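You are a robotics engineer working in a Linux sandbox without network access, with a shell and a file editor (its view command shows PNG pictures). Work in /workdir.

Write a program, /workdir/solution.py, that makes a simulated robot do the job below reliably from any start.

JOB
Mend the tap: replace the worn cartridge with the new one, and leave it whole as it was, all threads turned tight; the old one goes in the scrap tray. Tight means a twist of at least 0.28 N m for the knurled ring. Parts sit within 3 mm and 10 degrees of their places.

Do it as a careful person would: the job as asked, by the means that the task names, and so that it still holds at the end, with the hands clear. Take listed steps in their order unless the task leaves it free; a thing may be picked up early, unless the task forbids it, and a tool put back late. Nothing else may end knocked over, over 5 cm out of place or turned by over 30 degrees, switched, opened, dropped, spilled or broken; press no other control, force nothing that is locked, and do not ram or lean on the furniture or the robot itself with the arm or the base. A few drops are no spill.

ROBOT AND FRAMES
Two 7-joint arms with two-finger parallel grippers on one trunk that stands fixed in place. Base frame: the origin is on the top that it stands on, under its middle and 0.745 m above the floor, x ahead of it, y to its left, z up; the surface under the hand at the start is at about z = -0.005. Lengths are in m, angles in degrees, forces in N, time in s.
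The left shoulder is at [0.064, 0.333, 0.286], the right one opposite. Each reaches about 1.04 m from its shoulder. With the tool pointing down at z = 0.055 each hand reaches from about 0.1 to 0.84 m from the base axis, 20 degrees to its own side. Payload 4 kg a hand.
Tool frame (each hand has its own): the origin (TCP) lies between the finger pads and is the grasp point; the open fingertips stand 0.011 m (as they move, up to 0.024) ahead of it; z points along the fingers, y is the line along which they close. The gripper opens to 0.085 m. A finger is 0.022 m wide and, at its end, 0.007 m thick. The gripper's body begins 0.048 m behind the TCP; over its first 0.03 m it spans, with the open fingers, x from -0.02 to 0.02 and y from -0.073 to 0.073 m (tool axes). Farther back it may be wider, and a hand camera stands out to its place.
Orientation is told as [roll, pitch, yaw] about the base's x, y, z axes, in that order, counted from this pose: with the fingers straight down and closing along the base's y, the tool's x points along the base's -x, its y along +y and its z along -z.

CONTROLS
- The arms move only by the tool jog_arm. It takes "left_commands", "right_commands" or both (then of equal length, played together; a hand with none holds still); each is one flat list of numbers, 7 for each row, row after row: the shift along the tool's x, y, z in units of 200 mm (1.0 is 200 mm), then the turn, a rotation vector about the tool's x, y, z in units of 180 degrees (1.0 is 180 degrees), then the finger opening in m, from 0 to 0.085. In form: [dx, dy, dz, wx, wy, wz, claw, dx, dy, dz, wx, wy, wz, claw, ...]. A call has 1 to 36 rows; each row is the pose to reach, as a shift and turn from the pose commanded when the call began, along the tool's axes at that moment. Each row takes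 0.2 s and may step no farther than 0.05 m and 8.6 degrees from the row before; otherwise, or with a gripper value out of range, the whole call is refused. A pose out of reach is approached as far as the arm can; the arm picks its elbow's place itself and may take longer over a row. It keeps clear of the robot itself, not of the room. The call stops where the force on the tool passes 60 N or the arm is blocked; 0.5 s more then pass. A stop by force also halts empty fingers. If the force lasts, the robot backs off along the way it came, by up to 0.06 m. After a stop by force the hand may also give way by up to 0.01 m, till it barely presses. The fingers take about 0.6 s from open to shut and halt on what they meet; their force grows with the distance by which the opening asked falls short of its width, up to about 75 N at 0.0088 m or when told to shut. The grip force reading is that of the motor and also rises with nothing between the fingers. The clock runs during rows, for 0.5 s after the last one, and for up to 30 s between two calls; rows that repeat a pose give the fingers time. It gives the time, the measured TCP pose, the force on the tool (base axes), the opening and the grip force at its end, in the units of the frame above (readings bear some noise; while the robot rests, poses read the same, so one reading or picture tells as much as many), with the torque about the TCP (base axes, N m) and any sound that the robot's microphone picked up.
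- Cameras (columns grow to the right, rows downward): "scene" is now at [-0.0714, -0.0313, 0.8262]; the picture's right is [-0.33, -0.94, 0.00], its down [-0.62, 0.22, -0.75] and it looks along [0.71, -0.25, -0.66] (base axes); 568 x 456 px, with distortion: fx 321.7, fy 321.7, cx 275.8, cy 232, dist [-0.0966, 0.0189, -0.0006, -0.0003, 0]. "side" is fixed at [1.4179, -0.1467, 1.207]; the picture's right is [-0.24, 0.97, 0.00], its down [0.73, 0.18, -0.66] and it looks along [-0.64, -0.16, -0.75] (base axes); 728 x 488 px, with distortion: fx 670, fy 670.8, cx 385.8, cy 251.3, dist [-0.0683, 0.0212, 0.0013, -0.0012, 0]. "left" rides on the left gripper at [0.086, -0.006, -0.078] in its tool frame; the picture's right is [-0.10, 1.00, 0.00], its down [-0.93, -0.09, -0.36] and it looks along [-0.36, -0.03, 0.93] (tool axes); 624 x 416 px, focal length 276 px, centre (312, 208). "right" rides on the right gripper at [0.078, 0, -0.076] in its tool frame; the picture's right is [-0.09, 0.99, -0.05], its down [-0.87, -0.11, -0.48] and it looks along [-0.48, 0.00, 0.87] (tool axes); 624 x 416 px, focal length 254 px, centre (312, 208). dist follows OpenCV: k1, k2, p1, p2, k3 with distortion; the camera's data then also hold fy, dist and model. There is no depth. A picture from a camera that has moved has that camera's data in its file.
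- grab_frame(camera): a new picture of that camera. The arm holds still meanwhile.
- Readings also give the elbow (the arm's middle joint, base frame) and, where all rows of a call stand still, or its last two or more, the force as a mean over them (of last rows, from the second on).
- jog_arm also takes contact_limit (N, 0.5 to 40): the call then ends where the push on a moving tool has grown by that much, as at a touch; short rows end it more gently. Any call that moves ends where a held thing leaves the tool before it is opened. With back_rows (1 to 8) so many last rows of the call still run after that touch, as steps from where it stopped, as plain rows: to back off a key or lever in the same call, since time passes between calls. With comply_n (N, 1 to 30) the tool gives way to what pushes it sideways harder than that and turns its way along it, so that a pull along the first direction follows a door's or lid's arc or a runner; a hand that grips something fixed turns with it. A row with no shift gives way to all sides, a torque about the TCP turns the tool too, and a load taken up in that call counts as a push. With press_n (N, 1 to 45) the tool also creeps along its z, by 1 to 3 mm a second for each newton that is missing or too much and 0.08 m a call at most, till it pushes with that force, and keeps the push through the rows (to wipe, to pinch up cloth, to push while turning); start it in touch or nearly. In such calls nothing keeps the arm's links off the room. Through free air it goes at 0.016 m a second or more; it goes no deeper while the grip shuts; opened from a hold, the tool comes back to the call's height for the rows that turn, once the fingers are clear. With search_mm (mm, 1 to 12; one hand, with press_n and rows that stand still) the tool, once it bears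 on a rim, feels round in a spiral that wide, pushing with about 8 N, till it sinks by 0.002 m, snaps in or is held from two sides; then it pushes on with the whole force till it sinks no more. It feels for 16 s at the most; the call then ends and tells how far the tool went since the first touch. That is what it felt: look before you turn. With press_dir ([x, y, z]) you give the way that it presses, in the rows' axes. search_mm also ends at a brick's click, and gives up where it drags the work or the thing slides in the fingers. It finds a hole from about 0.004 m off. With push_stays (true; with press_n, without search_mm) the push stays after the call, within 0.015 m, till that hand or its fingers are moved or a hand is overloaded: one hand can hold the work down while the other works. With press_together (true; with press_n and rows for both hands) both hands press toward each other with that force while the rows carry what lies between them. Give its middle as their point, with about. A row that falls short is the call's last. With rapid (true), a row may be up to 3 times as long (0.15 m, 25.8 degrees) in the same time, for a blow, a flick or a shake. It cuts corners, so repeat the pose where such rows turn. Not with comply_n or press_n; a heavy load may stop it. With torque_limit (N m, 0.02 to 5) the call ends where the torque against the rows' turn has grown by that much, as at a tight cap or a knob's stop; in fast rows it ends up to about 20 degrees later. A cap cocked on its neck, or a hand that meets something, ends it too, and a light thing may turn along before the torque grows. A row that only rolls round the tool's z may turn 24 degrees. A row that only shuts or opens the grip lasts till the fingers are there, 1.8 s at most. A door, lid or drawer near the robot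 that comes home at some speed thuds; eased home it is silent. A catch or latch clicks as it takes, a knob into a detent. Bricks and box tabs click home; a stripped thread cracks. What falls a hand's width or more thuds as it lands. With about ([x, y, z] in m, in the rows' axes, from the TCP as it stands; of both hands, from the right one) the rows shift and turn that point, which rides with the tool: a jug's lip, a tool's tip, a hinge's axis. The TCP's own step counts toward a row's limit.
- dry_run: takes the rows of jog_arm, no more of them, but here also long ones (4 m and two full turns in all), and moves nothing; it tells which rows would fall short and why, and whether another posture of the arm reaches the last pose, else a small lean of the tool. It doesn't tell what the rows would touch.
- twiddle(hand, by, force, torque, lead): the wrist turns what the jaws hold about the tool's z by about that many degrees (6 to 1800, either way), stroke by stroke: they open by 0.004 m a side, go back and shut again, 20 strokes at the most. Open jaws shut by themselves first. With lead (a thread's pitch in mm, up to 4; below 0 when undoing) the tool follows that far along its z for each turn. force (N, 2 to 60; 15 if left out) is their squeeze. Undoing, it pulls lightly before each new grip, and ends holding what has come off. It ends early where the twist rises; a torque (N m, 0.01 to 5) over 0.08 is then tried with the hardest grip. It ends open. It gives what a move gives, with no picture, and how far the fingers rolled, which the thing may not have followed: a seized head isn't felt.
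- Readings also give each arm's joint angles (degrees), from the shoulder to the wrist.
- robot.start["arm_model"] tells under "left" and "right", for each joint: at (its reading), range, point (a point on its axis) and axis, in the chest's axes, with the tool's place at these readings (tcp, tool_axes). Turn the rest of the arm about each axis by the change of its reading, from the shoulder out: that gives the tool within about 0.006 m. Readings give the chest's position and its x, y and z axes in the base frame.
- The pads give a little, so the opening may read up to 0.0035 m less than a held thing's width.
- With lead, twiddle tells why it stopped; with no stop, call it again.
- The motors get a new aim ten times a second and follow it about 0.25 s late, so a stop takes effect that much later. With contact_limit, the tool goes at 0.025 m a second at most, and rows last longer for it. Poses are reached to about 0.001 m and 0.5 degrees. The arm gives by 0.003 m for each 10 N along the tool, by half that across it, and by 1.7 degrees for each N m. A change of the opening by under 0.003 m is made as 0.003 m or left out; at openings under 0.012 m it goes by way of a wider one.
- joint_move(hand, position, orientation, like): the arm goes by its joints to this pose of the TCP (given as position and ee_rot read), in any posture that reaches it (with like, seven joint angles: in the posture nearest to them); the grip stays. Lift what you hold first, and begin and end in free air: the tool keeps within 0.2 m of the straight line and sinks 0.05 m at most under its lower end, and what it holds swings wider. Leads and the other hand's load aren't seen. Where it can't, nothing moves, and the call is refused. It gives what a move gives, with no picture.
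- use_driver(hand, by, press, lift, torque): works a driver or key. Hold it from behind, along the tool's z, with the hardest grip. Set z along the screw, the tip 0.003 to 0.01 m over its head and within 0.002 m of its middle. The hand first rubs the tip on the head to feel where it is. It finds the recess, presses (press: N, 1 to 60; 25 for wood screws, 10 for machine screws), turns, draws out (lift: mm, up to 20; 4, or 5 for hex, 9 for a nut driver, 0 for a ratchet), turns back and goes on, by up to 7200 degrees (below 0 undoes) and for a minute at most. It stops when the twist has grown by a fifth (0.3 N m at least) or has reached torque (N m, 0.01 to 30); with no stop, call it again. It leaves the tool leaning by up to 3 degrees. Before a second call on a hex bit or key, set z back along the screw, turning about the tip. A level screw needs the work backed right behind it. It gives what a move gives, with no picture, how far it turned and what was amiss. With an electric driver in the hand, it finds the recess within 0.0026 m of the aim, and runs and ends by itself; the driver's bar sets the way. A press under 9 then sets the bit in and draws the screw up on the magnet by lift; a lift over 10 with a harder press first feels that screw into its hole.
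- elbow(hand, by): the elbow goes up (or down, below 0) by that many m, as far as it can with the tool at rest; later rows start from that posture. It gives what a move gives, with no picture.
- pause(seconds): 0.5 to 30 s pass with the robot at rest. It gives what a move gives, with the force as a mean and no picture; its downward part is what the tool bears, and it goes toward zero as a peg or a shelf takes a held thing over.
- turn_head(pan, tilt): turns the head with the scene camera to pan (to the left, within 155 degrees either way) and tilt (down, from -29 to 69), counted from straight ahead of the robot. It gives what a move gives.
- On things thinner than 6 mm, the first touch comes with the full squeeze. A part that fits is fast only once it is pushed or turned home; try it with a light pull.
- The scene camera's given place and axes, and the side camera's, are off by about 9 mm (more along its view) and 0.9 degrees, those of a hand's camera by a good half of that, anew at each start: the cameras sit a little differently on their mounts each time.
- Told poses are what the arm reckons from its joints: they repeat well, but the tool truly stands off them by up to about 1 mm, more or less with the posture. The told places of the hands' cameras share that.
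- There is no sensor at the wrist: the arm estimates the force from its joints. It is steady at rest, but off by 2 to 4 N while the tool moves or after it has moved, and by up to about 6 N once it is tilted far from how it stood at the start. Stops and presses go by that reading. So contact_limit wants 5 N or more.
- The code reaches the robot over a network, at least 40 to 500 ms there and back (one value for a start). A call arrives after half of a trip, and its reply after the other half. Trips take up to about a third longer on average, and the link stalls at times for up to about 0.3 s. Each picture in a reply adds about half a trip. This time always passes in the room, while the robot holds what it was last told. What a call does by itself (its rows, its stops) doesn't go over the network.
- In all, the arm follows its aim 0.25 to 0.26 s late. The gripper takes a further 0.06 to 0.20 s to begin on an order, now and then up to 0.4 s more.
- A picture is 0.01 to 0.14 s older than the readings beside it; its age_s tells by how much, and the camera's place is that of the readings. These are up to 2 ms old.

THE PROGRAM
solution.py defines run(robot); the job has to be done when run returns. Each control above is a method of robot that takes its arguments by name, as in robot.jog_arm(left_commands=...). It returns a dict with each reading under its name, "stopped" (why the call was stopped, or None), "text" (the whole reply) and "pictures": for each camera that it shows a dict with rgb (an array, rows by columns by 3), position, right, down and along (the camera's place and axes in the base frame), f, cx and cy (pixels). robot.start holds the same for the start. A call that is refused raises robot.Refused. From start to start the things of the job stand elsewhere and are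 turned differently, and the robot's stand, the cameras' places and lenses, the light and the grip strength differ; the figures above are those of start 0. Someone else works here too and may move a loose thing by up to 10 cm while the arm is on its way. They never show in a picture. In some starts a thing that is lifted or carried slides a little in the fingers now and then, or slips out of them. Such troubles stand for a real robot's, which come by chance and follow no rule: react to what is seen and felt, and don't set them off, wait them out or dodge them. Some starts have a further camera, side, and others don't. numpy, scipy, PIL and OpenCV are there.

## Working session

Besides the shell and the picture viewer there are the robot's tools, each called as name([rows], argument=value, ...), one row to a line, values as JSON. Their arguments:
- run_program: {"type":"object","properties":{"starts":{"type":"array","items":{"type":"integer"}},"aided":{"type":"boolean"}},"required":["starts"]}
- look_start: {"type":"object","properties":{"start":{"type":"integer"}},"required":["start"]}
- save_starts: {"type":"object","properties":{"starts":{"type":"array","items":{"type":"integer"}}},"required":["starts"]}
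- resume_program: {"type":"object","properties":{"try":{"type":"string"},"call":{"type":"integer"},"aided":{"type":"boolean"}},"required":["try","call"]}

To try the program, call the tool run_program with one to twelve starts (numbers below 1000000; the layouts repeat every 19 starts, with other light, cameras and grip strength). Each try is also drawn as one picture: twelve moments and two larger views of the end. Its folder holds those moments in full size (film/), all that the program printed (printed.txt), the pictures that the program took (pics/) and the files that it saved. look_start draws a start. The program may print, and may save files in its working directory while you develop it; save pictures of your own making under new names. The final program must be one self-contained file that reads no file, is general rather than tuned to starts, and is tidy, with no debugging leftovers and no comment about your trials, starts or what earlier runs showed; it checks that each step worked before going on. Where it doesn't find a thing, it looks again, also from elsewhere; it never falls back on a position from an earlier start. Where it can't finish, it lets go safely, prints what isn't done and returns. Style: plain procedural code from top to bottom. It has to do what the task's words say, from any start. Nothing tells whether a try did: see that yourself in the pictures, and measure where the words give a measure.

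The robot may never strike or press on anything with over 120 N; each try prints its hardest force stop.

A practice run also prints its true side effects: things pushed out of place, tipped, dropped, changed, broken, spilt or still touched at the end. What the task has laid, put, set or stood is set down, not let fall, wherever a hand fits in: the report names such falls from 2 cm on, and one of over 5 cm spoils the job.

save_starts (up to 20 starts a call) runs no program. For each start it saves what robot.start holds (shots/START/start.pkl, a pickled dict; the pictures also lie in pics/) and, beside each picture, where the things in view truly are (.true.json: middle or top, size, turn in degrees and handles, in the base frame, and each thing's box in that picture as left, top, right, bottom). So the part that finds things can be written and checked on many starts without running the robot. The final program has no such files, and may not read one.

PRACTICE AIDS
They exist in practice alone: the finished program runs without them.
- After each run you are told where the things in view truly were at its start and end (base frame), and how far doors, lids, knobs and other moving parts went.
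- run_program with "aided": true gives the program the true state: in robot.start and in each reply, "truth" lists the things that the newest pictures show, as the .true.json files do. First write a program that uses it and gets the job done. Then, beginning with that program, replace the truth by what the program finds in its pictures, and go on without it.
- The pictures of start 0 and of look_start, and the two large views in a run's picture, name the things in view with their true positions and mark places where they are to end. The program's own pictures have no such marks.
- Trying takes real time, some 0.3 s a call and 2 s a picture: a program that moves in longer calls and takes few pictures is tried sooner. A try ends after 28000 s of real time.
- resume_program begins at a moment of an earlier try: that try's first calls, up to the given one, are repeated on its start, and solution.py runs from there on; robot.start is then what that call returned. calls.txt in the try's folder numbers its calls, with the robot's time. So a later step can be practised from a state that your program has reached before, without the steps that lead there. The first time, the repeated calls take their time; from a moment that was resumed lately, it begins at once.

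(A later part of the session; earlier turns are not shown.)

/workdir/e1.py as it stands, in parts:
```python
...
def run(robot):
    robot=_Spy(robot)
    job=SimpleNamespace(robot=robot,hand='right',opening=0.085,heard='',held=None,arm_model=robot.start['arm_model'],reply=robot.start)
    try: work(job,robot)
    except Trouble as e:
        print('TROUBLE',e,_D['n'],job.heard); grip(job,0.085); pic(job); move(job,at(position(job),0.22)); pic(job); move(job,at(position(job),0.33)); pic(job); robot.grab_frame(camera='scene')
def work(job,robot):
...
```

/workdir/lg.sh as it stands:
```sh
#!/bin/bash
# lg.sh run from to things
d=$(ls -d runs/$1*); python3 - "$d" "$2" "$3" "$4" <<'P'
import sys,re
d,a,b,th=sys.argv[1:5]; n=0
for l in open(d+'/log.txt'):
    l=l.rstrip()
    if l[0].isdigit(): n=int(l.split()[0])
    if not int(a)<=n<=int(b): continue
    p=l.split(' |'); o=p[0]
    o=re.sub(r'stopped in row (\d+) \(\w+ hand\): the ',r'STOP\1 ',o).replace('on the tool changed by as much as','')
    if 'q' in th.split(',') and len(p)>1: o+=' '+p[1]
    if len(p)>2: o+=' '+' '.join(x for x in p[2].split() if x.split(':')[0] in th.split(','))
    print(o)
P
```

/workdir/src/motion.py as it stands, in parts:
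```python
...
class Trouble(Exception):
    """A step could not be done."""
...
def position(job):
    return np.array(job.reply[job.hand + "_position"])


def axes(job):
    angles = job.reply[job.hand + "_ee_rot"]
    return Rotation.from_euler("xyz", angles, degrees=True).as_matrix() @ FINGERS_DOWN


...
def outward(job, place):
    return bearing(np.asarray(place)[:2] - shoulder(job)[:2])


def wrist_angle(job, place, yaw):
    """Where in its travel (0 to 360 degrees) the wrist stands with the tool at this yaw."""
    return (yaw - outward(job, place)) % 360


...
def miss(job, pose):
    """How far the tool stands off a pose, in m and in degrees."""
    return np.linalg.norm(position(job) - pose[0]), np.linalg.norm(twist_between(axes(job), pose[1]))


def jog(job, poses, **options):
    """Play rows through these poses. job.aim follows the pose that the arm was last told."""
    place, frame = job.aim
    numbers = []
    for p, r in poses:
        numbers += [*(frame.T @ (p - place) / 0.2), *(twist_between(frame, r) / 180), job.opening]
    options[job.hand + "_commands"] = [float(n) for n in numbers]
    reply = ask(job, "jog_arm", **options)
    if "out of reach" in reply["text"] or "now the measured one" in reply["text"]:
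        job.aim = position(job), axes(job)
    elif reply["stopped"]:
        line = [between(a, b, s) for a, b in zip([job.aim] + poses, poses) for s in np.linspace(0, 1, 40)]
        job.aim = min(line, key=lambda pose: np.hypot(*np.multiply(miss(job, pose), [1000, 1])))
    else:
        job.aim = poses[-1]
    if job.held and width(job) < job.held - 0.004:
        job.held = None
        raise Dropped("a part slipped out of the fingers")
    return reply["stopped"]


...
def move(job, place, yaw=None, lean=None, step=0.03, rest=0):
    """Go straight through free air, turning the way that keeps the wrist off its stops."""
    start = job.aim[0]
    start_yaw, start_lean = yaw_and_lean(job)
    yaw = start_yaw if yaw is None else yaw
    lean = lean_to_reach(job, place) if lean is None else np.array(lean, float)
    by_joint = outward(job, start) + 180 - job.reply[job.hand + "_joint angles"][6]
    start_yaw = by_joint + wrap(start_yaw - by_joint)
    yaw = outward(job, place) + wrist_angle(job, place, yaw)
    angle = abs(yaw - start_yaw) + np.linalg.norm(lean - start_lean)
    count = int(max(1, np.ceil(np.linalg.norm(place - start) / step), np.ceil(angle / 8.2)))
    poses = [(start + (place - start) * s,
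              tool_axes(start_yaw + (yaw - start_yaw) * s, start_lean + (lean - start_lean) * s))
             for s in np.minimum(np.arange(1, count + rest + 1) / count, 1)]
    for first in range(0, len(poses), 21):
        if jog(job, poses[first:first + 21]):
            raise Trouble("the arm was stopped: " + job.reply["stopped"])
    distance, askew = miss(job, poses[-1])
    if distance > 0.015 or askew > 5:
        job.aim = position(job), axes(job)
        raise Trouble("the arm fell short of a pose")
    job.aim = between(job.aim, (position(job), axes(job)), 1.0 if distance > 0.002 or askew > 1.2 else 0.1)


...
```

run_program(starts=[1,3,4,6,8,9,10,12,13,16,18,19], aided=true)

```text
start 1: the program crashed; ended at 14 s after 7 calls; force stops 0; side effects: none; picture: runs/020_start1/film.png
truly, at the start (base frame, m): new cartridge middle [0.773, -0.265, 0.033], turned -171.0 degrees; chrome dome middle [0.601, -0.33, 0.12], turned 44.0 degrees; tap lever middle [0.623, -0.352, 0.146], turned 44.0 degrees; scrap tray top [0.715, -0.166, 0.002], turned -43.0 degrees; tap leaflet middle [0.366, -0.099, 0.13], turned 39.0 degrees
truly, at the end (base frame, m): new cartridge middle [0.773, -0.265, 0.033], turned -171.0 degrees; chrome dome middle [0.601, -0.33, 0.12], turned 44.0 degrees; tap lever middle [0.623, -0.352, 0.146], turned 44.0 degrees; scrap tray top [0.715, -0.166, 0.002], turned -43.0 degrees; tap leaflet middle [0.366, -0.099, 0.13], turned 39.0 degrees
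Traceback (most recent call last):
  File "solution.py", line 308, in run
    try: work(job,robot)
         ~~~~^^^^^^^^^^^
  File "solution.py", line 322, in work
    move(job,at(position(job),0.42)); move(job,at(c,0.38),Y); ask(job,'elbow',hand=job.hand,by=0.3); job.aim=position(job),axes(job); pic(job)
    ~~~~^^^^^^^^^^^^^^^^^^^^^^^^^^^^
  File "solution.py", line 176, in move
    if jog(job, poses[first:first + 21]):
       ~~~^^^^^^^^^^^^^^^^^^^^^^^^^^^^^^
  File "solution.py", line 131, in jog
    reply = ask(job, "jog_arm", **options)
  File "solution.py", line 47, in ask
    job.reply = getattr(job.robot, control)(**arguments)
                ~~~~~~~~~~~~~~~~~~~~~~~~~~~^^^^^^^^^^^^^
  File "solution.py", line 239, in g
    r=f(**kw)
Refused: row 1 steps farther than a row can; nothing moved

start 3: the program crashed; ended at 13 s after 7 calls; force stops 0; side effects: none; picture: runs/020_start3/film.png
truly, at the start (base frame, m): new cartridge middle [0.658, -0.179, 0.038], turned 135.0 degrees; chrome dome middle [0.405, -0.3, 0.125], turned 41.0 degrees; tap lever middle [0.425, -0.324, 0.151], turned 41.0 degrees; scrap tray top [0.556, -0.153, 0.007], turned 35.0 degrees; tap leaflet middle [0.303, -0.08, 0.128], turned 34.0 degrees; mixer tap middle [0.427, -0.326, 0.059], turned 41.0 degrees
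truly, at the end (base frame, m): new cartridge middle [0.658, -0.179, 0.038], turned 135.0 degrees; chrome dome middle [0.405, -0.3, 0.125], turned 41.0 degrees; tap lever middle [0.425, -0.324, 0.151], turned 41.0 degrees; scrap tray top [0.556, -0.153, 0.007], turned 35.0 degrees; mixer tap middle [0.427, -0.326, 0.059], turned 41.0 degrees
Traceback (most recent call last):
  File "solution.py", line 308, in run
    try: work(job,robot)
         ~~~~^^^^^^^^^^^
  File "solution.py", line 322, in work
    move(job,at(position(job),0.42)); move(job,at(c,0.38),Y); ask(job,'elbow',hand=job.hand,by=0.3); job.aim=position(job),axes(job); pic(job)
    ~~~~^^^^^^^^^^^^^^^^^^^^^^^^^^^^
  File "solution.py", line 176, in move
    if jog(job, poses[first:first + 21]):
       ~~~^^^^^^^^^^^^^^^^^^^^^^^^^^^^^^
  File "solution.py", line 131, in jog
    reply = ask(job, "jog_arm", **options)
  File "solution.py", line 47, in ask
    job.reply = getattr(job.robot, control)(**arguments)
                ~~~~~~~~~~~~~~~~~~~~~~~~~~~^^^^^^^^^^^^^
  File "solution.py", line 239, in g
    r=f(**kw)
Refused: row 1 steps farther than a row can; nothing moved

start 4: the program crashed; ended at 14 s after 7 calls; force stops 0; side effects: none; picture: runs/020_start4/film.png
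truly, at the start (base frame, m): new cartridge middle [0.748, -0.273, 0.037], turned 46.0 degrees; chrome dome middle [0.561, -0.305, 0.122], turned 45.0 degrees; tap lever middle [0.583, -0.327, 0.148], turned 45.0 degrees; scrap tray top [0.748, -0.139, 0.007], turned 62.0 degrees; tap leaflet middle [0.348, -0.044, 0.138], turned 61.0 degrees
truly, at the end (base frame, m): new cartridge middle [0.748, -0.273, 0.037], turned 46.0 degrees; chrome dome middle [0.561, -0.305, 0.122], turned 45.0 degrees; tap lever middle [0.583, -0.327, 0.148], turned 45.0 degrees; scrap tray top [0.748, -0.139, 0.007], turned 62.0 degrees; tap leaflet middle [0.348, -0.044, 0.138], turned 61.0 degrees
Traceback (most recent call last):
  File "solution.py", line 308, in run
    try: work(job,robot)
         ~~~~^^^^^^^^^^^
  File "solution.py", line 322, in work
    move(job,at(position(job),0.42)); move(job,at(c,0.38),Y); ask(job,'elbow',hand=job.hand,by=0.3); job.aim=position(job),axes(job); pic(job)
    ~~~~^^^^^^^^^^^^^^^^^^^^^^^^^^^^
  File "solution.py", line 176, in move
    if jog(job, poses[first:first + 21]):
       ~~~^^^^^^^^^^^^^^^^^^^^^^^^^^^^^^
  File "solution.py", line 131, in jog
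    reply = ask(job, "jog_arm", **options)
  File "solution.py", line 47, in ask
    job.reply = getattr(job.robot, control)(**arguments)
                ~~~~~~~~~~~~~~~~~~~~~~~~~~~^^^^^^^^^^^^^
  File "solution.py", line 239, in g
    r=f(**kw)
Refused: row 1 steps farther than a row can; nothing moved

start 6: the program crashed; ended at 14 s after 7 calls; force stops 0; side effects: none; picture: runs/020_start6/film.png
truly, at the start (base frame, m): new cartridge middle [0.664, -0.264, 0.041], turned 91.0 degrees; chrome dome middle [0.414, -0.356, 0.132], turned 45.0 degrees; tap lever middle [0.438, -0.379, 0.16], turned 45.0 degrees; scrap tray top [0.589, -0.134, 0.008], turned 139.0 degrees; tap leaflet middle [0.258, -0.067, 0.125], turned 62.0 degrees; mixer tap middle [0.439, -0.381, 0.063], turned 45.0 degrees; tap repair board middle [0.453, -0.366, 0.0], turned 44.0 degrees
truly, at the end (base frame, m): new cartridge middle [0.664, -0.264, 0.041], turned 91.0 degrees; chrome dome middle [0.414, -0.356, 0.132], turned 45.0 degrees; tap lever middle [0.438, -0.379, 0.16], turned 45.0 degrees; scrap tray top [0.589, -0.134, 0.008], turned 139.0 degrees; mixer tap middle [0.439, -0.381, 0.063], turned 45.0 degrees; tap repair board middle [0.453, -0.366, 0.0], turned 44.0 degrees
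Traceback (most recent call last):
  File "solution.py", line 308, in run
    try: work(job,robot)
         ~~~~^^^^^^^^^^^
  File "solution.py", line 322, in work
    move(job,at(position(job),0.42)); move(job,at(c,0.38),Y); ask(job,'elbow',hand=job.hand,by=0.3); job.aim=position(job),axes(job); pic(job)
    ~~~~^^^^^^^^^^^^^^^^^^^^^^^^^^^^
  File "solution.py", line 176, in move
    if jog(job, poses[first:first + 21]):
       ~~~^^^^^^^^^^^^^^^^^^^^^^^^^^^^^^
  File "solution.py", line 131, in jog
    reply = ask(job, "jog_arm", **options)
  File "solution.py", line 47, in ask
    job.reply = getattr(job.robot, control)(**arguments)
                ~~~~~~~~~~~~~~~~~~~~~~~~~~~^^^^^^^^^^^^^
  File "solution.py", line 239, in g
    r=f(**kw)
Refused: row 1 steps farther than a row can; nothing moved

start 8: the program crashed; ended at 14 s after 7 calls; force stops 0; side effects: none; picture: runs/020_start8/film.png
truly, at the start (base frame, m): new cartridge middle [0.68, 0.117, 0.042], turned 131.0 degrees; chrome dome middle [0.446, -0.078, 0.13], turned 80.0 degrees; tap lever middle [0.478, -0.083, 0.156], turned 80.0 degrees; scrap tray top [0.538, 0.115, 0.01], turned -120.0 degrees; scrap tray middle [0.538, 0.115, 0.017], turned -120.0 degrees; tap leaflet middle [0.193, 0.039, 0.131], turned 83.0 degrees; mixer tap middle [0.48, -0.084, 0.063], turned 80.0 degrees; tap repair board middle [0.508, -0.079, 0.003], turned 79.0 degrees
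truly, at the end (base frame, m): new cartridge middle [0.68, 0.117, 0.042], turned 131.0 degrees; chrome dome middle [0.446, -0.078, 0.13], turned 80.0 degrees; tap lever middle [0.478, -0.083, 0.156], turned 80.0 degrees; scrap tray top [0.538, 0.115, 0.01], turned -120.0 degrees; tap leaflet middle [0.193, 0.039, 0.131], turned 83.0 degrees; mixer tap middle [0.48, -0.084, 0.063], turned 80.0 degrees; tap repair board middle [0.508, -0.079, 0.003], turned 79.0 degrees
Traceback (most recent call last):
  File "solution.py", line 308, in run
    try: work(job,robot)
         ~~~~^^^^^^^^^^^
  File "solution.py", line 322, in work
    move(job,at(position(job),0.42)); move(job,at(c,0.38),Y); ask(job,'elbow',hand=job.hand,by=0.3); job.aim=position(job),axes(job); pic(job)
    ~~~~^^^^^^^^^^^^^^^^^^^^^^^^^^^^
  File "solution.py", line 176, in move
    if jog(job, poses[first:first + 21]):
       ~~~^^^^^^^^^^^^^^^^^^^^^^^^^^^^^^
  File "solution.py", line 131, in jog
    reply = ask(job, "jog_arm", **options)
  File "solution.py", line 47, in ask
    job.reply = getattr(job.robot, control)(**arguments)
                ~~~~~~~~~~~~~~~~~~~~~~~~~~~^^^^^^^^^^^^^
  File "solution.py", line 239, in g
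    r=f(**kw)
Refused: row 1 steps farther than a row can; nothing moved

start 9: the program crashed; ended at 13 s after 7 calls; force stops 0; side effects: none; picture: runs/020_start9/film.png
truly, at the start (base frame, m): new cartridge middle [0.621, -0.219, 0.035], turned 168.0 degrees; chrome dome middle [0.423, -0.25, 0.124], turned 41.0 degrees; tap lever middle [0.444, -0.274, 0.15], turned 41.0 degrees; scrap tray top [0.539, -0.024, 0.003], turned -149.0 degrees; tap leaflet middle [0.205, -0.072, 0.124], turned 62.0 degrees; mixer tap middle [0.445, -0.276, 0.056], turned 41.0 degrees; tap repair board middle [0.459, -0.292, -0.004], turned 52.0 degrees
truly, at the end (base frame, m): new cartridge middle [0.621, -0.219, 0.035], turned 168.0 degrees; chrome dome middle [0.423, -0.25, 0.124], turned 41.0 degrees; tap lever middle [0.444, -0.274, 0.15], turned 41.0 degrees; scrap tray top [0.539, -0.024, 0.003], turned -149.0 degrees; mixer tap middle [0.445, -0.276, 0.056], turned 41.0 degrees; tap leaflet middle [0.205, -0.072, 0.124], turned 62.0 degrees; tap repair board middle [0.459, -0.292, -0.004], turned 52.0 degrees
Traceback (most recent call last):
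  File "solution.py", line 308, in run
    try: work(job,robot)
         ~~~~^^^^^^^^^^^
  File "solution.py", line 322, in work
    move(job,at(position(job),0.42)); move(job,at(c,0.38),Y); ask(job,'elbow',hand=job.hand,by=0.3); job.aim=position(job),axes(job); pic(job)
    ~~~~^^^^^^^^^^^^^^^^^^^^^^^^^^^^
  File "solution.py", line 176, in move
    if jog(job, poses[first:first + 21]):
       ~~~^^^^^^^^^^^^^^^^^^^^^^^^^^^^^^
  File "solution.py", line 131, in jog
    reply = ask(job, "jog_arm", **options)
  File "solution.py", line 47, in ask
    job.reply = getattr(job.robot, control)(**arguments)
                ~~~~~~~~~~~~~~~~~~~~~~~~~~~^^^^^^^^^^^^^
  File "solution.py", line 239, in g
    r=f(**kw)
Refused: row 1 steps farther than a row can; nothing moved

start 10: the program crashed; ended at 15 s after 7 calls; force stops 0; side effects: none; picture: runs/020_start10/film.png
truly, at the start (base frame, m): new cartridge middle [0.713, 0.048, 0.035], turned -65.0 degrees; chrome dome middle [0.497, -0.096, 0.121], turned 70.0 degrees; tap lever middle [0.526, -0.106, 0.147], turned 70.0 degrees; scrap tray top [0.597, 0.095, 0.004], turned -83.0 degrees; tap leaflet middle [0.231, -0.022, 0.117], turned 79.0 degrees; scrap tray middle [0.597, 0.095, 0.011], turned -83.0 degrees; mixer tap middle [0.529, -0.107, 0.056], turned 70.0 degrees; tap repair board middle [0.553, -0.134, -0.003], turned 76.0 degrees
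truly, at the end (base frame, m): new cartridge middle [0.713, 0.048, 0.035], turned -65.0 degrees; chrome dome middle [0.497, -0.096, 0.121], turned 70.0 degrees; tap lever middle [0.526, -0.106, 0.147], turned 70.0 degrees; scrap tray top [0.597, 0.095, 0.004], turned -83.0 degrees; tap leaflet middle [0.231, -0.022, 0.117], turned 79.0 degrees; mixer tap middle [0.529, -0.107, 0.056], turned 70.0 degrees; tap repair board middle [0.553, -0.134, -0.003], turned 76.0 degrees
Traceback (most recent call last):
  File "solution.py", line 308, in run
    try: work(job,robot)
         ~~~~^^^^^^^^^^^
  File "solution.py", line 322, in work
    move(job,at(position(job),0.42)); move(job,at(c,0.38),Y); ask(job,'elbow',hand=job.hand,by=0.3); job.aim=position(job),axes(job); pic(job)
    ~~~~^^^^^^^^^^^^^^^^^^^^^^^^^^^^
  File "solution.py", line 176, in move
    if jog(job, poses[first:first + 21]):
       ~~~^^^^^^^^^^^^^^^^^^^^^^^^^^^^^^
  File "solution.py", line 131, in jog
    reply = ask(job, "jog_arm", **options)
  File "solution.py", line 47, in ask
    job.reply = getattr(job.robot, control)(**arguments)
                ~~~~~~~~~~~~~~~~~~~~~~~~~~~^^^^^^^^^^^^^
  File "solution.py", line 239, in g
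    r=f(**kw)
Refused: row 1 steps farther than a row can; nothing moved

start 12: the program crashed; ended at 4 s after 2 calls; force stops 0; side effects: none; picture: runs/020_start12/film.png
truly, at the start (base frame, m): new cartridge middle [0.62, 0.225, 0.043], turned 19.0 degrees; chrome dome middle [0.542, 0.034, 0.134], turned 94.0 degrees; tap lever middle [0.575, 0.037, 0.162], turned 94.0 degrees; scrap tray top [0.484, 0.226, 0.01], turned -172.0 degrees; tap leaflet middle [0.246, 0.025, 0.136], turned 97.0 degrees; scrap tray middle [0.484, 0.226, 0.017], turned -172.0 degrees; mixer tap middle [0.577, 0.037, 0.065], turned 94.0 degrees; tap repair board middle [0.587, 0.038, 0.003], turned 94.0 degrees
truly, at the end (base frame, m): new cartridge middle [0.62, 0.225, 0.043], turned 19.0 degrees; chrome dome middle [0.542, 0.034, 0.134], turned 94.0 degrees; tap lever middle [0.575, 0.037, 0.162], turned 94.0 degrees; scrap tray top [0.484, 0.226, 0.01], turned -172.0 degrees; tap leaflet middle [0.246, 0.025, 0.136], turned 97.0 degrees; scrap tray middle [0.484, 0.226, 0.017], turned -172.0 degrees; mixer tap middle [0.577, 0.037, 0.065], turned 94.0 degrees; tap repair board middle [0.587, 0.038, 0.003], turned 94.0 degrees
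Traceback (most recent call last):
  File "solution.py", line 308, in run
    try: work(job,robot)
         ~~~~^^^^^^^^^^^
  File "solution.py", line 317, in work
    move(job,at(position(job),0.45))
    ~~~~^^^^^^^^^^^^^^^^^^^^^^^^^^^^
  File "solution.py", line 176, in move
    if jog(job, poses[first:first + 21]):
       ~~~^^^^^^^^^^^^^^^^^^^^^^^^^^^^^^
  File "solution.py", line 131, in jog
    reply = ask(job, "jog_arm", **options)
  File "solution.py", line 47, in ask
    job.reply = getattr(job.robot, control)(**arguments)
                ~~~~~~~~~~~~~~~~~~~~~~~~~~~^^^^^^^^^^^^^
  File "solution.py", line 239, in g
    r=f(**kw)
Refused: row 1 steps farther than a row can; nothing moved

start 13: the program crashed; ended at 15 s after 7 calls; force stops 0; side effects: none; picture: runs/020_start13/film.png
truly, at the start (base frame, m): new cartridge middle [0.574, -0.083, 0.039], turned -48.0 degrees; chrome dome middle [0.45, -0.254, 0.122], turned 57.0 degrees; tap lever middle [0.475, -0.27, 0.147], turned 57.0 degrees; scrap tray top [0.71, -0.075, 0.01], turned -13.0 degrees; mixer tap middle [0.477, -0.271, 0.059], turned 57.0 degrees; tap repair board middle [0.498, -0.278, 0.003], turned 53.0 degrees; tap leaflet middle [0.252, -0.028, 0.124], turned 66.0 degrees
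truly, at the end (base frame, m): new cartridge middle [0.574, -0.083, 0.039], turned -48.0 degrees; chrome dome middle [0.45, -0.254, 0.122], turned 57.0 degrees; tap lever middle [0.475, -0.27, 0.147], turned 57.0 degrees; scrap tray top [0.71, -0.075, 0.01], turned -13.0 degrees; mixer tap middle [0.477, -0.271, 0.059], turned 57.0 degrees; tap repair board middle [0.498, -0.278, 0.003], turned 53.0 degrees
Traceback (most recent call last):
  File "solution.py", line 308, in run
    try: work(job,robot)
         ~~~~^^^^^^^^^^^
  File "solution.py", line 322, in work
    move(job,at(position(job),0.42)); move(job,at(c,0.38),Y); ask(job,'elbow',hand=job.hand,by=0.3); job.aim=position(job),axes(job); pic(job)
    ~~~~^^^^^^^^^^^^^^^^^^^^^^^^^^^^
  File "solution.py", line 176, in move
    if jog(job, poses[first:first + 21]):
       ~~~^^^^^^^^^^^^^^^^^^^^^^^^^^^^^^
  File "solution.py", line 131, in jog
    reply = ask(job, "jog_arm", **options)
  File "solution.py", line 47, in ask
    job.reply = getattr(job.robot, control)(**arguments)
                ~~~~~~~~~~~~~~~~~~~~~~~~~~~^^^^^^^^^^^^^
  File "solution.py", line 239, in g
    r=f(**kw)
Refused: row 1 steps farther than a row can; nothing moved

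start 16: the program crashed; ended at 4 s after 2 calls; force stops 0; side effects: none; picture: runs/020_start16/film.png
truly, at the start (base frame, m): new cartridge middle [0.343, 0.23, 0.038], turned 81.0 degrees; chrome dome middle [0.436, 0.253, 0.129], turned 117.0 degrees; tap lever middle [0.466, 0.268, 0.157], turned 117.0 degrees; scrap tray top [0.336, 0.45, 0.005], turned 19.0 degrees; tap leaflet middle [0.212, 0.058, 0.131], turned 115.0 degrees; mixer tap middle [0.468, 0.269, 0.06], turned 117.0 degrees; scrap tray middle [0.336, 0.45, 0.012], turned 19.0 degrees; tap repair board middle [0.477, 0.255, -0.002], turned 126.0 degrees
truly, at the end (base frame, m): new cartridge middle [0.343, 0.23, 0.038], turned 81.0 degrees; chrome dome middle [0.436, 0.253, 0.129], turned 117.0 degrees; tap lever middle [0.466, 0.268, 0.157], turned 117.0 degrees; scrap tray top [0.336, 0.45, 0.005], turned 19.0 degrees; tap leaflet middle [0.212, 0.058, 0.131], turned 115.0 degrees; mixer tap middle [0.468, 0.269, 0.06], turned 117.0 degrees; scrap tray middle [0.336, 0.45, 0.012], turned 19.0 degrees
Traceback (most recent call last):
  File "solution.py", line 308, in run
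    try: work(job,robot)
         ~~~~^^^^^^^^^^^
  File "solution.py", line 317, in work
    move(job,at(position(job),0.45))
    ~~~~^^^^^^^^^^^^^^^^^^^^^^^^^^^^
  File "solution.py", line 176, in move
    if jog(job, poses[first:first + 21]):
       ~~~^^^^^^^^^^^^^^^^^^^^^^^^^^^^^^
  File "solution.py", line 131, in jog
    reply = ask(job, "jog_arm", **options)
  File "solution.py", line 47, in ask
    job.reply = getattr(job.robot, control)(**arguments)
                ~~~~~~~~~~~~~~~~~~~~~~~~~~~^^^^^^^^^^^^^
  File "solution.py", line 239, in g
    r=f(**kw)
Refused: row 1 steps farther than a row can; nothing moved

start 18: the program crashed; ended at 4 s after 2 calls; force stops 0; side effects: none; picture: runs/020_start18/film.png
truly, at the start (base frame, m): new cartridge middle [0.375, 0.466, 0.038], turned -108.0 degrees; chrome dome middle [0.412, 0.294, 0.121], turned 148.0 degrees; tap lever middle [0.428, 0.319, 0.147], turned 148.0 degrees; scrap tray top [0.246, 0.51, 0.008], turned 30.0 degrees; tap leaflet middle [0.312, 0.065, 0.139], turned 139.0 degrees; mixer tap middle [0.429, 0.321, 0.058], turned 148.0 degrees; scrap tray middle [0.246, 0.51, 0.016], turned 30.0 degrees; tap repair board middle [0.454, 0.332, 0.001], turned 137.0 degrees
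truly, at the end (base frame, m): new cartridge middle [0.375, 0.466, 0.038], turned -108.0 degrees; chrome dome middle [0.412, 0.294, 0.121], turned 148.0 degrees; tap lever middle [0.428, 0.319, 0.147], turned 148.0 degrees; scrap tray top [0.246, 0.51, 0.008], turned 30.0 degrees; tap leaflet middle [0.312, 0.065, 0.139], turned 139.0 degrees; mixer tap middle [0.429, 0.321, 0.058], turned 148.0 degrees; scrap tray middle [0.246, 0.51, 0.016], turned 30.0 degrees; tap repair board middle [0.454, 0.332, 0.001], turned 137.0 degrees
Traceback (most recent call last):
  File "solution.py", line 308, in run
    try: work(job,robot)
         ~~~~^^^^^^^^^^^
  File "solution.py", line 317, in work
    move(job,at(position(job),0.45))
    ~~~~^^^^^^^^^^^^^^^^^^^^^^^^^^^^
  File "solution.py", line 176, in move
    if jog(job, poses[first:first + 21]):
       ~~~^^^^^^^^^^^^^^^^^^^^^^^^^^^^^^
  File "solution.py", line 131, in jog
    reply = ask(job, "jog_arm", **options)
  File "solution.py", line 47, in ask
    job.reply = getattr(job.robot, control)(**arguments)
                ~~~~~~~~~~~~~~~~~~~~~~~~~~~^^^^^^^^^^^^^
  File "solution.py", line 239, in g
    r=f(**kw)
Refused: row 1 steps farther than a row can; nothing moved

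start 19: the program crashed; ended at 15 s after 7 calls; force stops 0; side effects: none; picture: runs/020_start19/film.png
truly, at the start (base frame, m): new cartridge middle [0.829, -0.392, 0.038], turned -100.0 degrees; chrome dome middle [0.607, -0.399, 0.127], turned 46.0 degrees; tap lever middle [0.63, -0.421, 0.154], turned 46.0 degrees; scrap tray top [0.767, -0.267, 0.006], turned 38.0 degrees; tap leaflet middle [0.436, -0.155, 0.131], turned 56.0 degrees
truly, at the end (base frame, m): new cartridge middle [0.829, -0.392, 0.038], turned -100.0 degrees; chrome dome middle [0.607, -0.399, 0.127], turned 46.0 degrees; tap lever middle [0.63, -0.421, 0.154], turned 46.0 degrees; scrap tray top [0.767, -0.267, 0.006], turned 38.0 degrees
Traceback (most recent call last):
  File "solution.py", line 308, in run
    try: work(job,robot)
         ~~~~^^^^^^^^^^^
  File "solution.py", line 322, in work
    move(job,at(position(job),0.42)); move(job,at(c,0.38),Y); ask(job,'elbow',hand=job.hand,by=0.3); job.aim=position(job),axes(job); pic(job)
    ~~~~^^^^^^^^^^^^^^^^^^^^^^^^^^^^
  File "solution.py", line 176, in move
    if jog(job, poses[first:first + 21]):
       ~~~^^^^^^^^^^^^^^^^^^^^^^^^^^^^^^
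  File "solution.py", line 131, in jog
    reply = ask(job, "jog_arm", **options)
  File "solution.py", line 47, in ask
    job.reply = getattr(job.robot, control)(**arguments)
                ~~~~~~~~~~~~~~~~~~~~~~~~~~~^^^^^^^^^^^^^
  File "solution.py", line 239, in g
    r=f(**kw)
Refused: row 1 steps farther than a row can; nothing moved
```

```bash
cd /workdir && ./lg.sh 020_start16 1 3 q | cut -c1-330;  ./lg.sh 020_start19 5 8 q | cut -c1-330; python3 - <<'E'
import pickle,numpy as np
for i in range(19):
    s=pickle.load(open(f'shots/{i}/start.pkl','rb'))
    if i in(0,3,7,12,16,18): print(i,s['left_joint angles'],s['right_joint angles'],s['left_position'],s['right_position'])
np.set_printoptions(precision=4,suppress=True)
for k,v in s['arm_model']['right'].items(): print(k,np.array(v).tolist())
E
```

```text
1 move<work t 3.6 [370.3 61.2 396.4] [-0.2 -0.1 82.9] F [1.4 -0.1 -1.0] T [-0.1 0.22 -0.02] w 85.3  {'right hand out of reach approached as far as the arm can': 'row 11 (row 11: joint 6 7 at its end (1 is at the shoulder); short by 0.002 m and 7.0 degrees)'} q 23 51 -99 54 61 118 175 
5 pic scene work
6 move<work t 15.0 [342.5 -524.4 380.2] [0.1 0.0 -93.6] F [-1.0 0.2 -1.0] T [-0.01 -0.3 0.07] w 85.1  {'right hand out of reach approached as far as the arm can': 'row 12 (row 12: joint 6 7 at its end (1 is at the shoulder); short by 0.002 m and 5.0 degrees)'} q 18 51 127 90 -44 118 -175 
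0 [54.6, 28.5, 8.8, 41.3, -4.5, 110.4, 131.5] [-81.5, -16.4, -53.1, 85.9, -13.5, 103.8, -153.6] [0.3718, -0.0564, 0.4545] [0.3108, -0.3385, 0.452]
3 [56.5, 27.9, 13.1, 43.3, -6.4, 109.3, 133.1] [-48.7, -5.2, -19.5, 88.7, -1.8, 96.2, -150.9] [0.3721, -0.0539, 0.4503] [0.305, -0.4491, 0.4287]
7 [22.5, 9.3, 50.8, 90.8, -7.3, 83.3, -151.2] [50.1, 24.7, 0.2, 59.0, -0.2, 96.2, 130.1] [0.4073, 0.4539, 0.3534] [0.3734, 0.0454, 0.3928]
12 [-38.9, 31.6, -79.4, 81.0, 31.1, 92.0, 142.6] [28.0, 12.4, -14.5, 82.2, 3.1, 85.8, 137.6] [0.4678, 0.2774, 0.3528] [0.3681, -0.0773, 0.3649]
16 [87.2, -25.9, 52.6, 93.7, 20.9, 102.0, 147.0] [50.1, 26.5, -2.5, 58.5, 1.2, 95.1, 127.8] [0.3128, 0.3373, 0.4243] [0.3707, 0.0624, 0.3812]
18 [5.1, 4.3, 30.0, 89.4, -2.2, 86.8, -155.0] [49.3, 24.3, -0.3, 73.5, 0.1, 82.0, 130.3] [0.3829, 0.4592, 0.3778] [0.3746, 0.04, 0.3166]
at [49.27, 24.34, -0.29, 73.52, 0.12, 81.98, 130.31]
range [[-175.0, 175.0], [-126.0, 126.0], [-175.0, 175.0], [2.0, 145.0], [-175.0, 175.0], [-117.0, 117.0], [-175.0, 175.0]]
point [[0.06, -0.33, -0.1283], [0.0641, -0.3335, 0.0], [0.1255, -0.272, 0.1917], [0.1772, -0.2021, 0.3834], [0.3063, -0.0408, 0.3549], [0.3742, 0.0391, 0.3405], [0.3744, 0.0396, 0.173]]
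axis [[0.0, 0.0, 1.0], [-0.7578, 0.6524, 0.0], [-0.2689, -0.3123, -0.9111], [-0.7609, 0.6489, 0.0021], [-0.6426, -0.7539, 0.1367], [-0.7611, 0.6487, 0.0], [-0.0018, -0.0022, 1.0]]
slides [False, False, False, False, False, False, False]
tcp [0.3746, 0.0399, 0.031]
tool_axes [[-1.0, 0.0024, -0.0018], [0.0024, 1.0, 0.0022], [0.0018, 0.0022, -1.0]]
```

```bash
cd /workdir && python3 - <<'E'
s=open('src/motion.py').read()
s=s.replace('''    by_joint = outward(job, start) + 180 - job.reply[job.hand + "_joint angles"][6]
''','''    model = job.arm_model[job.hand]
    sense = -np.dot(model["axis"][6], model["tool_axes"][2])
    by_joint = outward(job, start) + 180 + sense * job.reply[job.hand + "_joint angles"][6]
''')
s=s.replace('''        if jog(job, poses[first:first + 21]):
            raise Trouble("the arm was stopped: " + job.reply["stopped"])
    distance, askew = miss(job, poses[-1])
    if distance > 0.015 or askew > 5:
        job.aim = position(job), axes(job)
        raise Trouble("the arm fell short of a pose")
''','''        if jog(job, poses[first:first + 21]):
            raise Trouble("the arm was stopped: " + job.reply["stopped"])
        distance, askew = miss(job, poses[first:first + 21][-1])
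        if distance > 0.015 or askew > 5:
            job.aim = position(job), axes(job)
            raise Trouble("the arm fell short of a pose")
''')
s=s.replace('''    place, frame = job.aim
    numbers = []
''','''    place, frame = job.aim
    numbers = []
''')
open('src/motion.py','w').write(s)
import pickle,numpy as np
for i in range(19):
    s=pickle.load(open(f'shots/{i}/start.pkl','rb')); o=[]
    for h in('left','right'):
        m=s['arm_model'][h]; sense=-np.dot(m['axis'][6],m['tool_axes'][2]); p=np.array(s[h+'_position'])-m['point'][0]; out=np.degrees(np.arctan2(p[1],p[0]))
        bj=out+180+sense*s[h+'_joint angles'][6]; o+=[round(sense,2),round((s[h+'_ee_rot'][2]-bj+180)%360-180),s[h+'_ee_rot']]
    if i<8: print(i,o)
s=open('e1.py').read()
s=s.replace("    except Trouble as e:\n","    except (Trouble,robot.Refused) as e:\n")
open('e1.py','w').write(s)
E
cat src/motion.py src/debug.py e1.py > solution.py; python3 -c "import solution"
```

```text
0 [np.float64(-1.0), 3, [0.0, 0.0, 0.0], np.float64(1.0), -24, [0.0, 0.0, 0.1]]
1 [np.float64(-1.0), 0, [0.0, 0.0, 0.1], np.float64(1.0), 40, [0.0, 0.0, 0.0]]
2 [np.float64(-1.0), 0, [0.0, 0.0, 0.0], np.float64(1.0), 4, [0.0, 0.0, 0.0]]
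3 [np.float64(-1.0), 4, [0.1, -0.1, -0.1], np.float64(1.0), -3, [0.0, 0.0, 0.0]]
4 [np.float64(-1.0), -1, [0.0, 0.0, 0.0], np.float64(1.0), 43, [0.0, 0.0, 0.0]]
5 [np.float64(-1.0), 1, [0.0, 0.0, 0.1], np.float64(1.0), 15, [0.0, 0.0, 0.1]]
6 [np.float64(-1.0), 4, [0.0, 0.0, 0.0], np.float64(1.0), -10, [0.0, 0.0, 0.0]]
7 [np.float64(-1.0), 9, [0.0, -0.1, 0.0], np.float64(1.0), 0, [0.1, 0.0, 0.0]]
```

```bash
cd /workdir && python3 - <<'E'
s=open('src/motion.py').read()
s=s.replace('''    yaw = start_yaw if yaw is None else yaw
''','')
s=s.replace('''    yaw = outward(job, place) + wrist_angle(job, place, yaw)
''','''    if yaw is None:
        yaw = outward(job, place) + np.clip(start_yaw - outward(job, place), 20, 340)
    yaw = outward(job, place) + wrist_angle(job, place, yaw)
''')
open('src/motion.py','w').write(s)
E
cat src/motion.py src/debug.py e1.py > solution.py; python3 -c "import solution"
```

```text
(no output)
```

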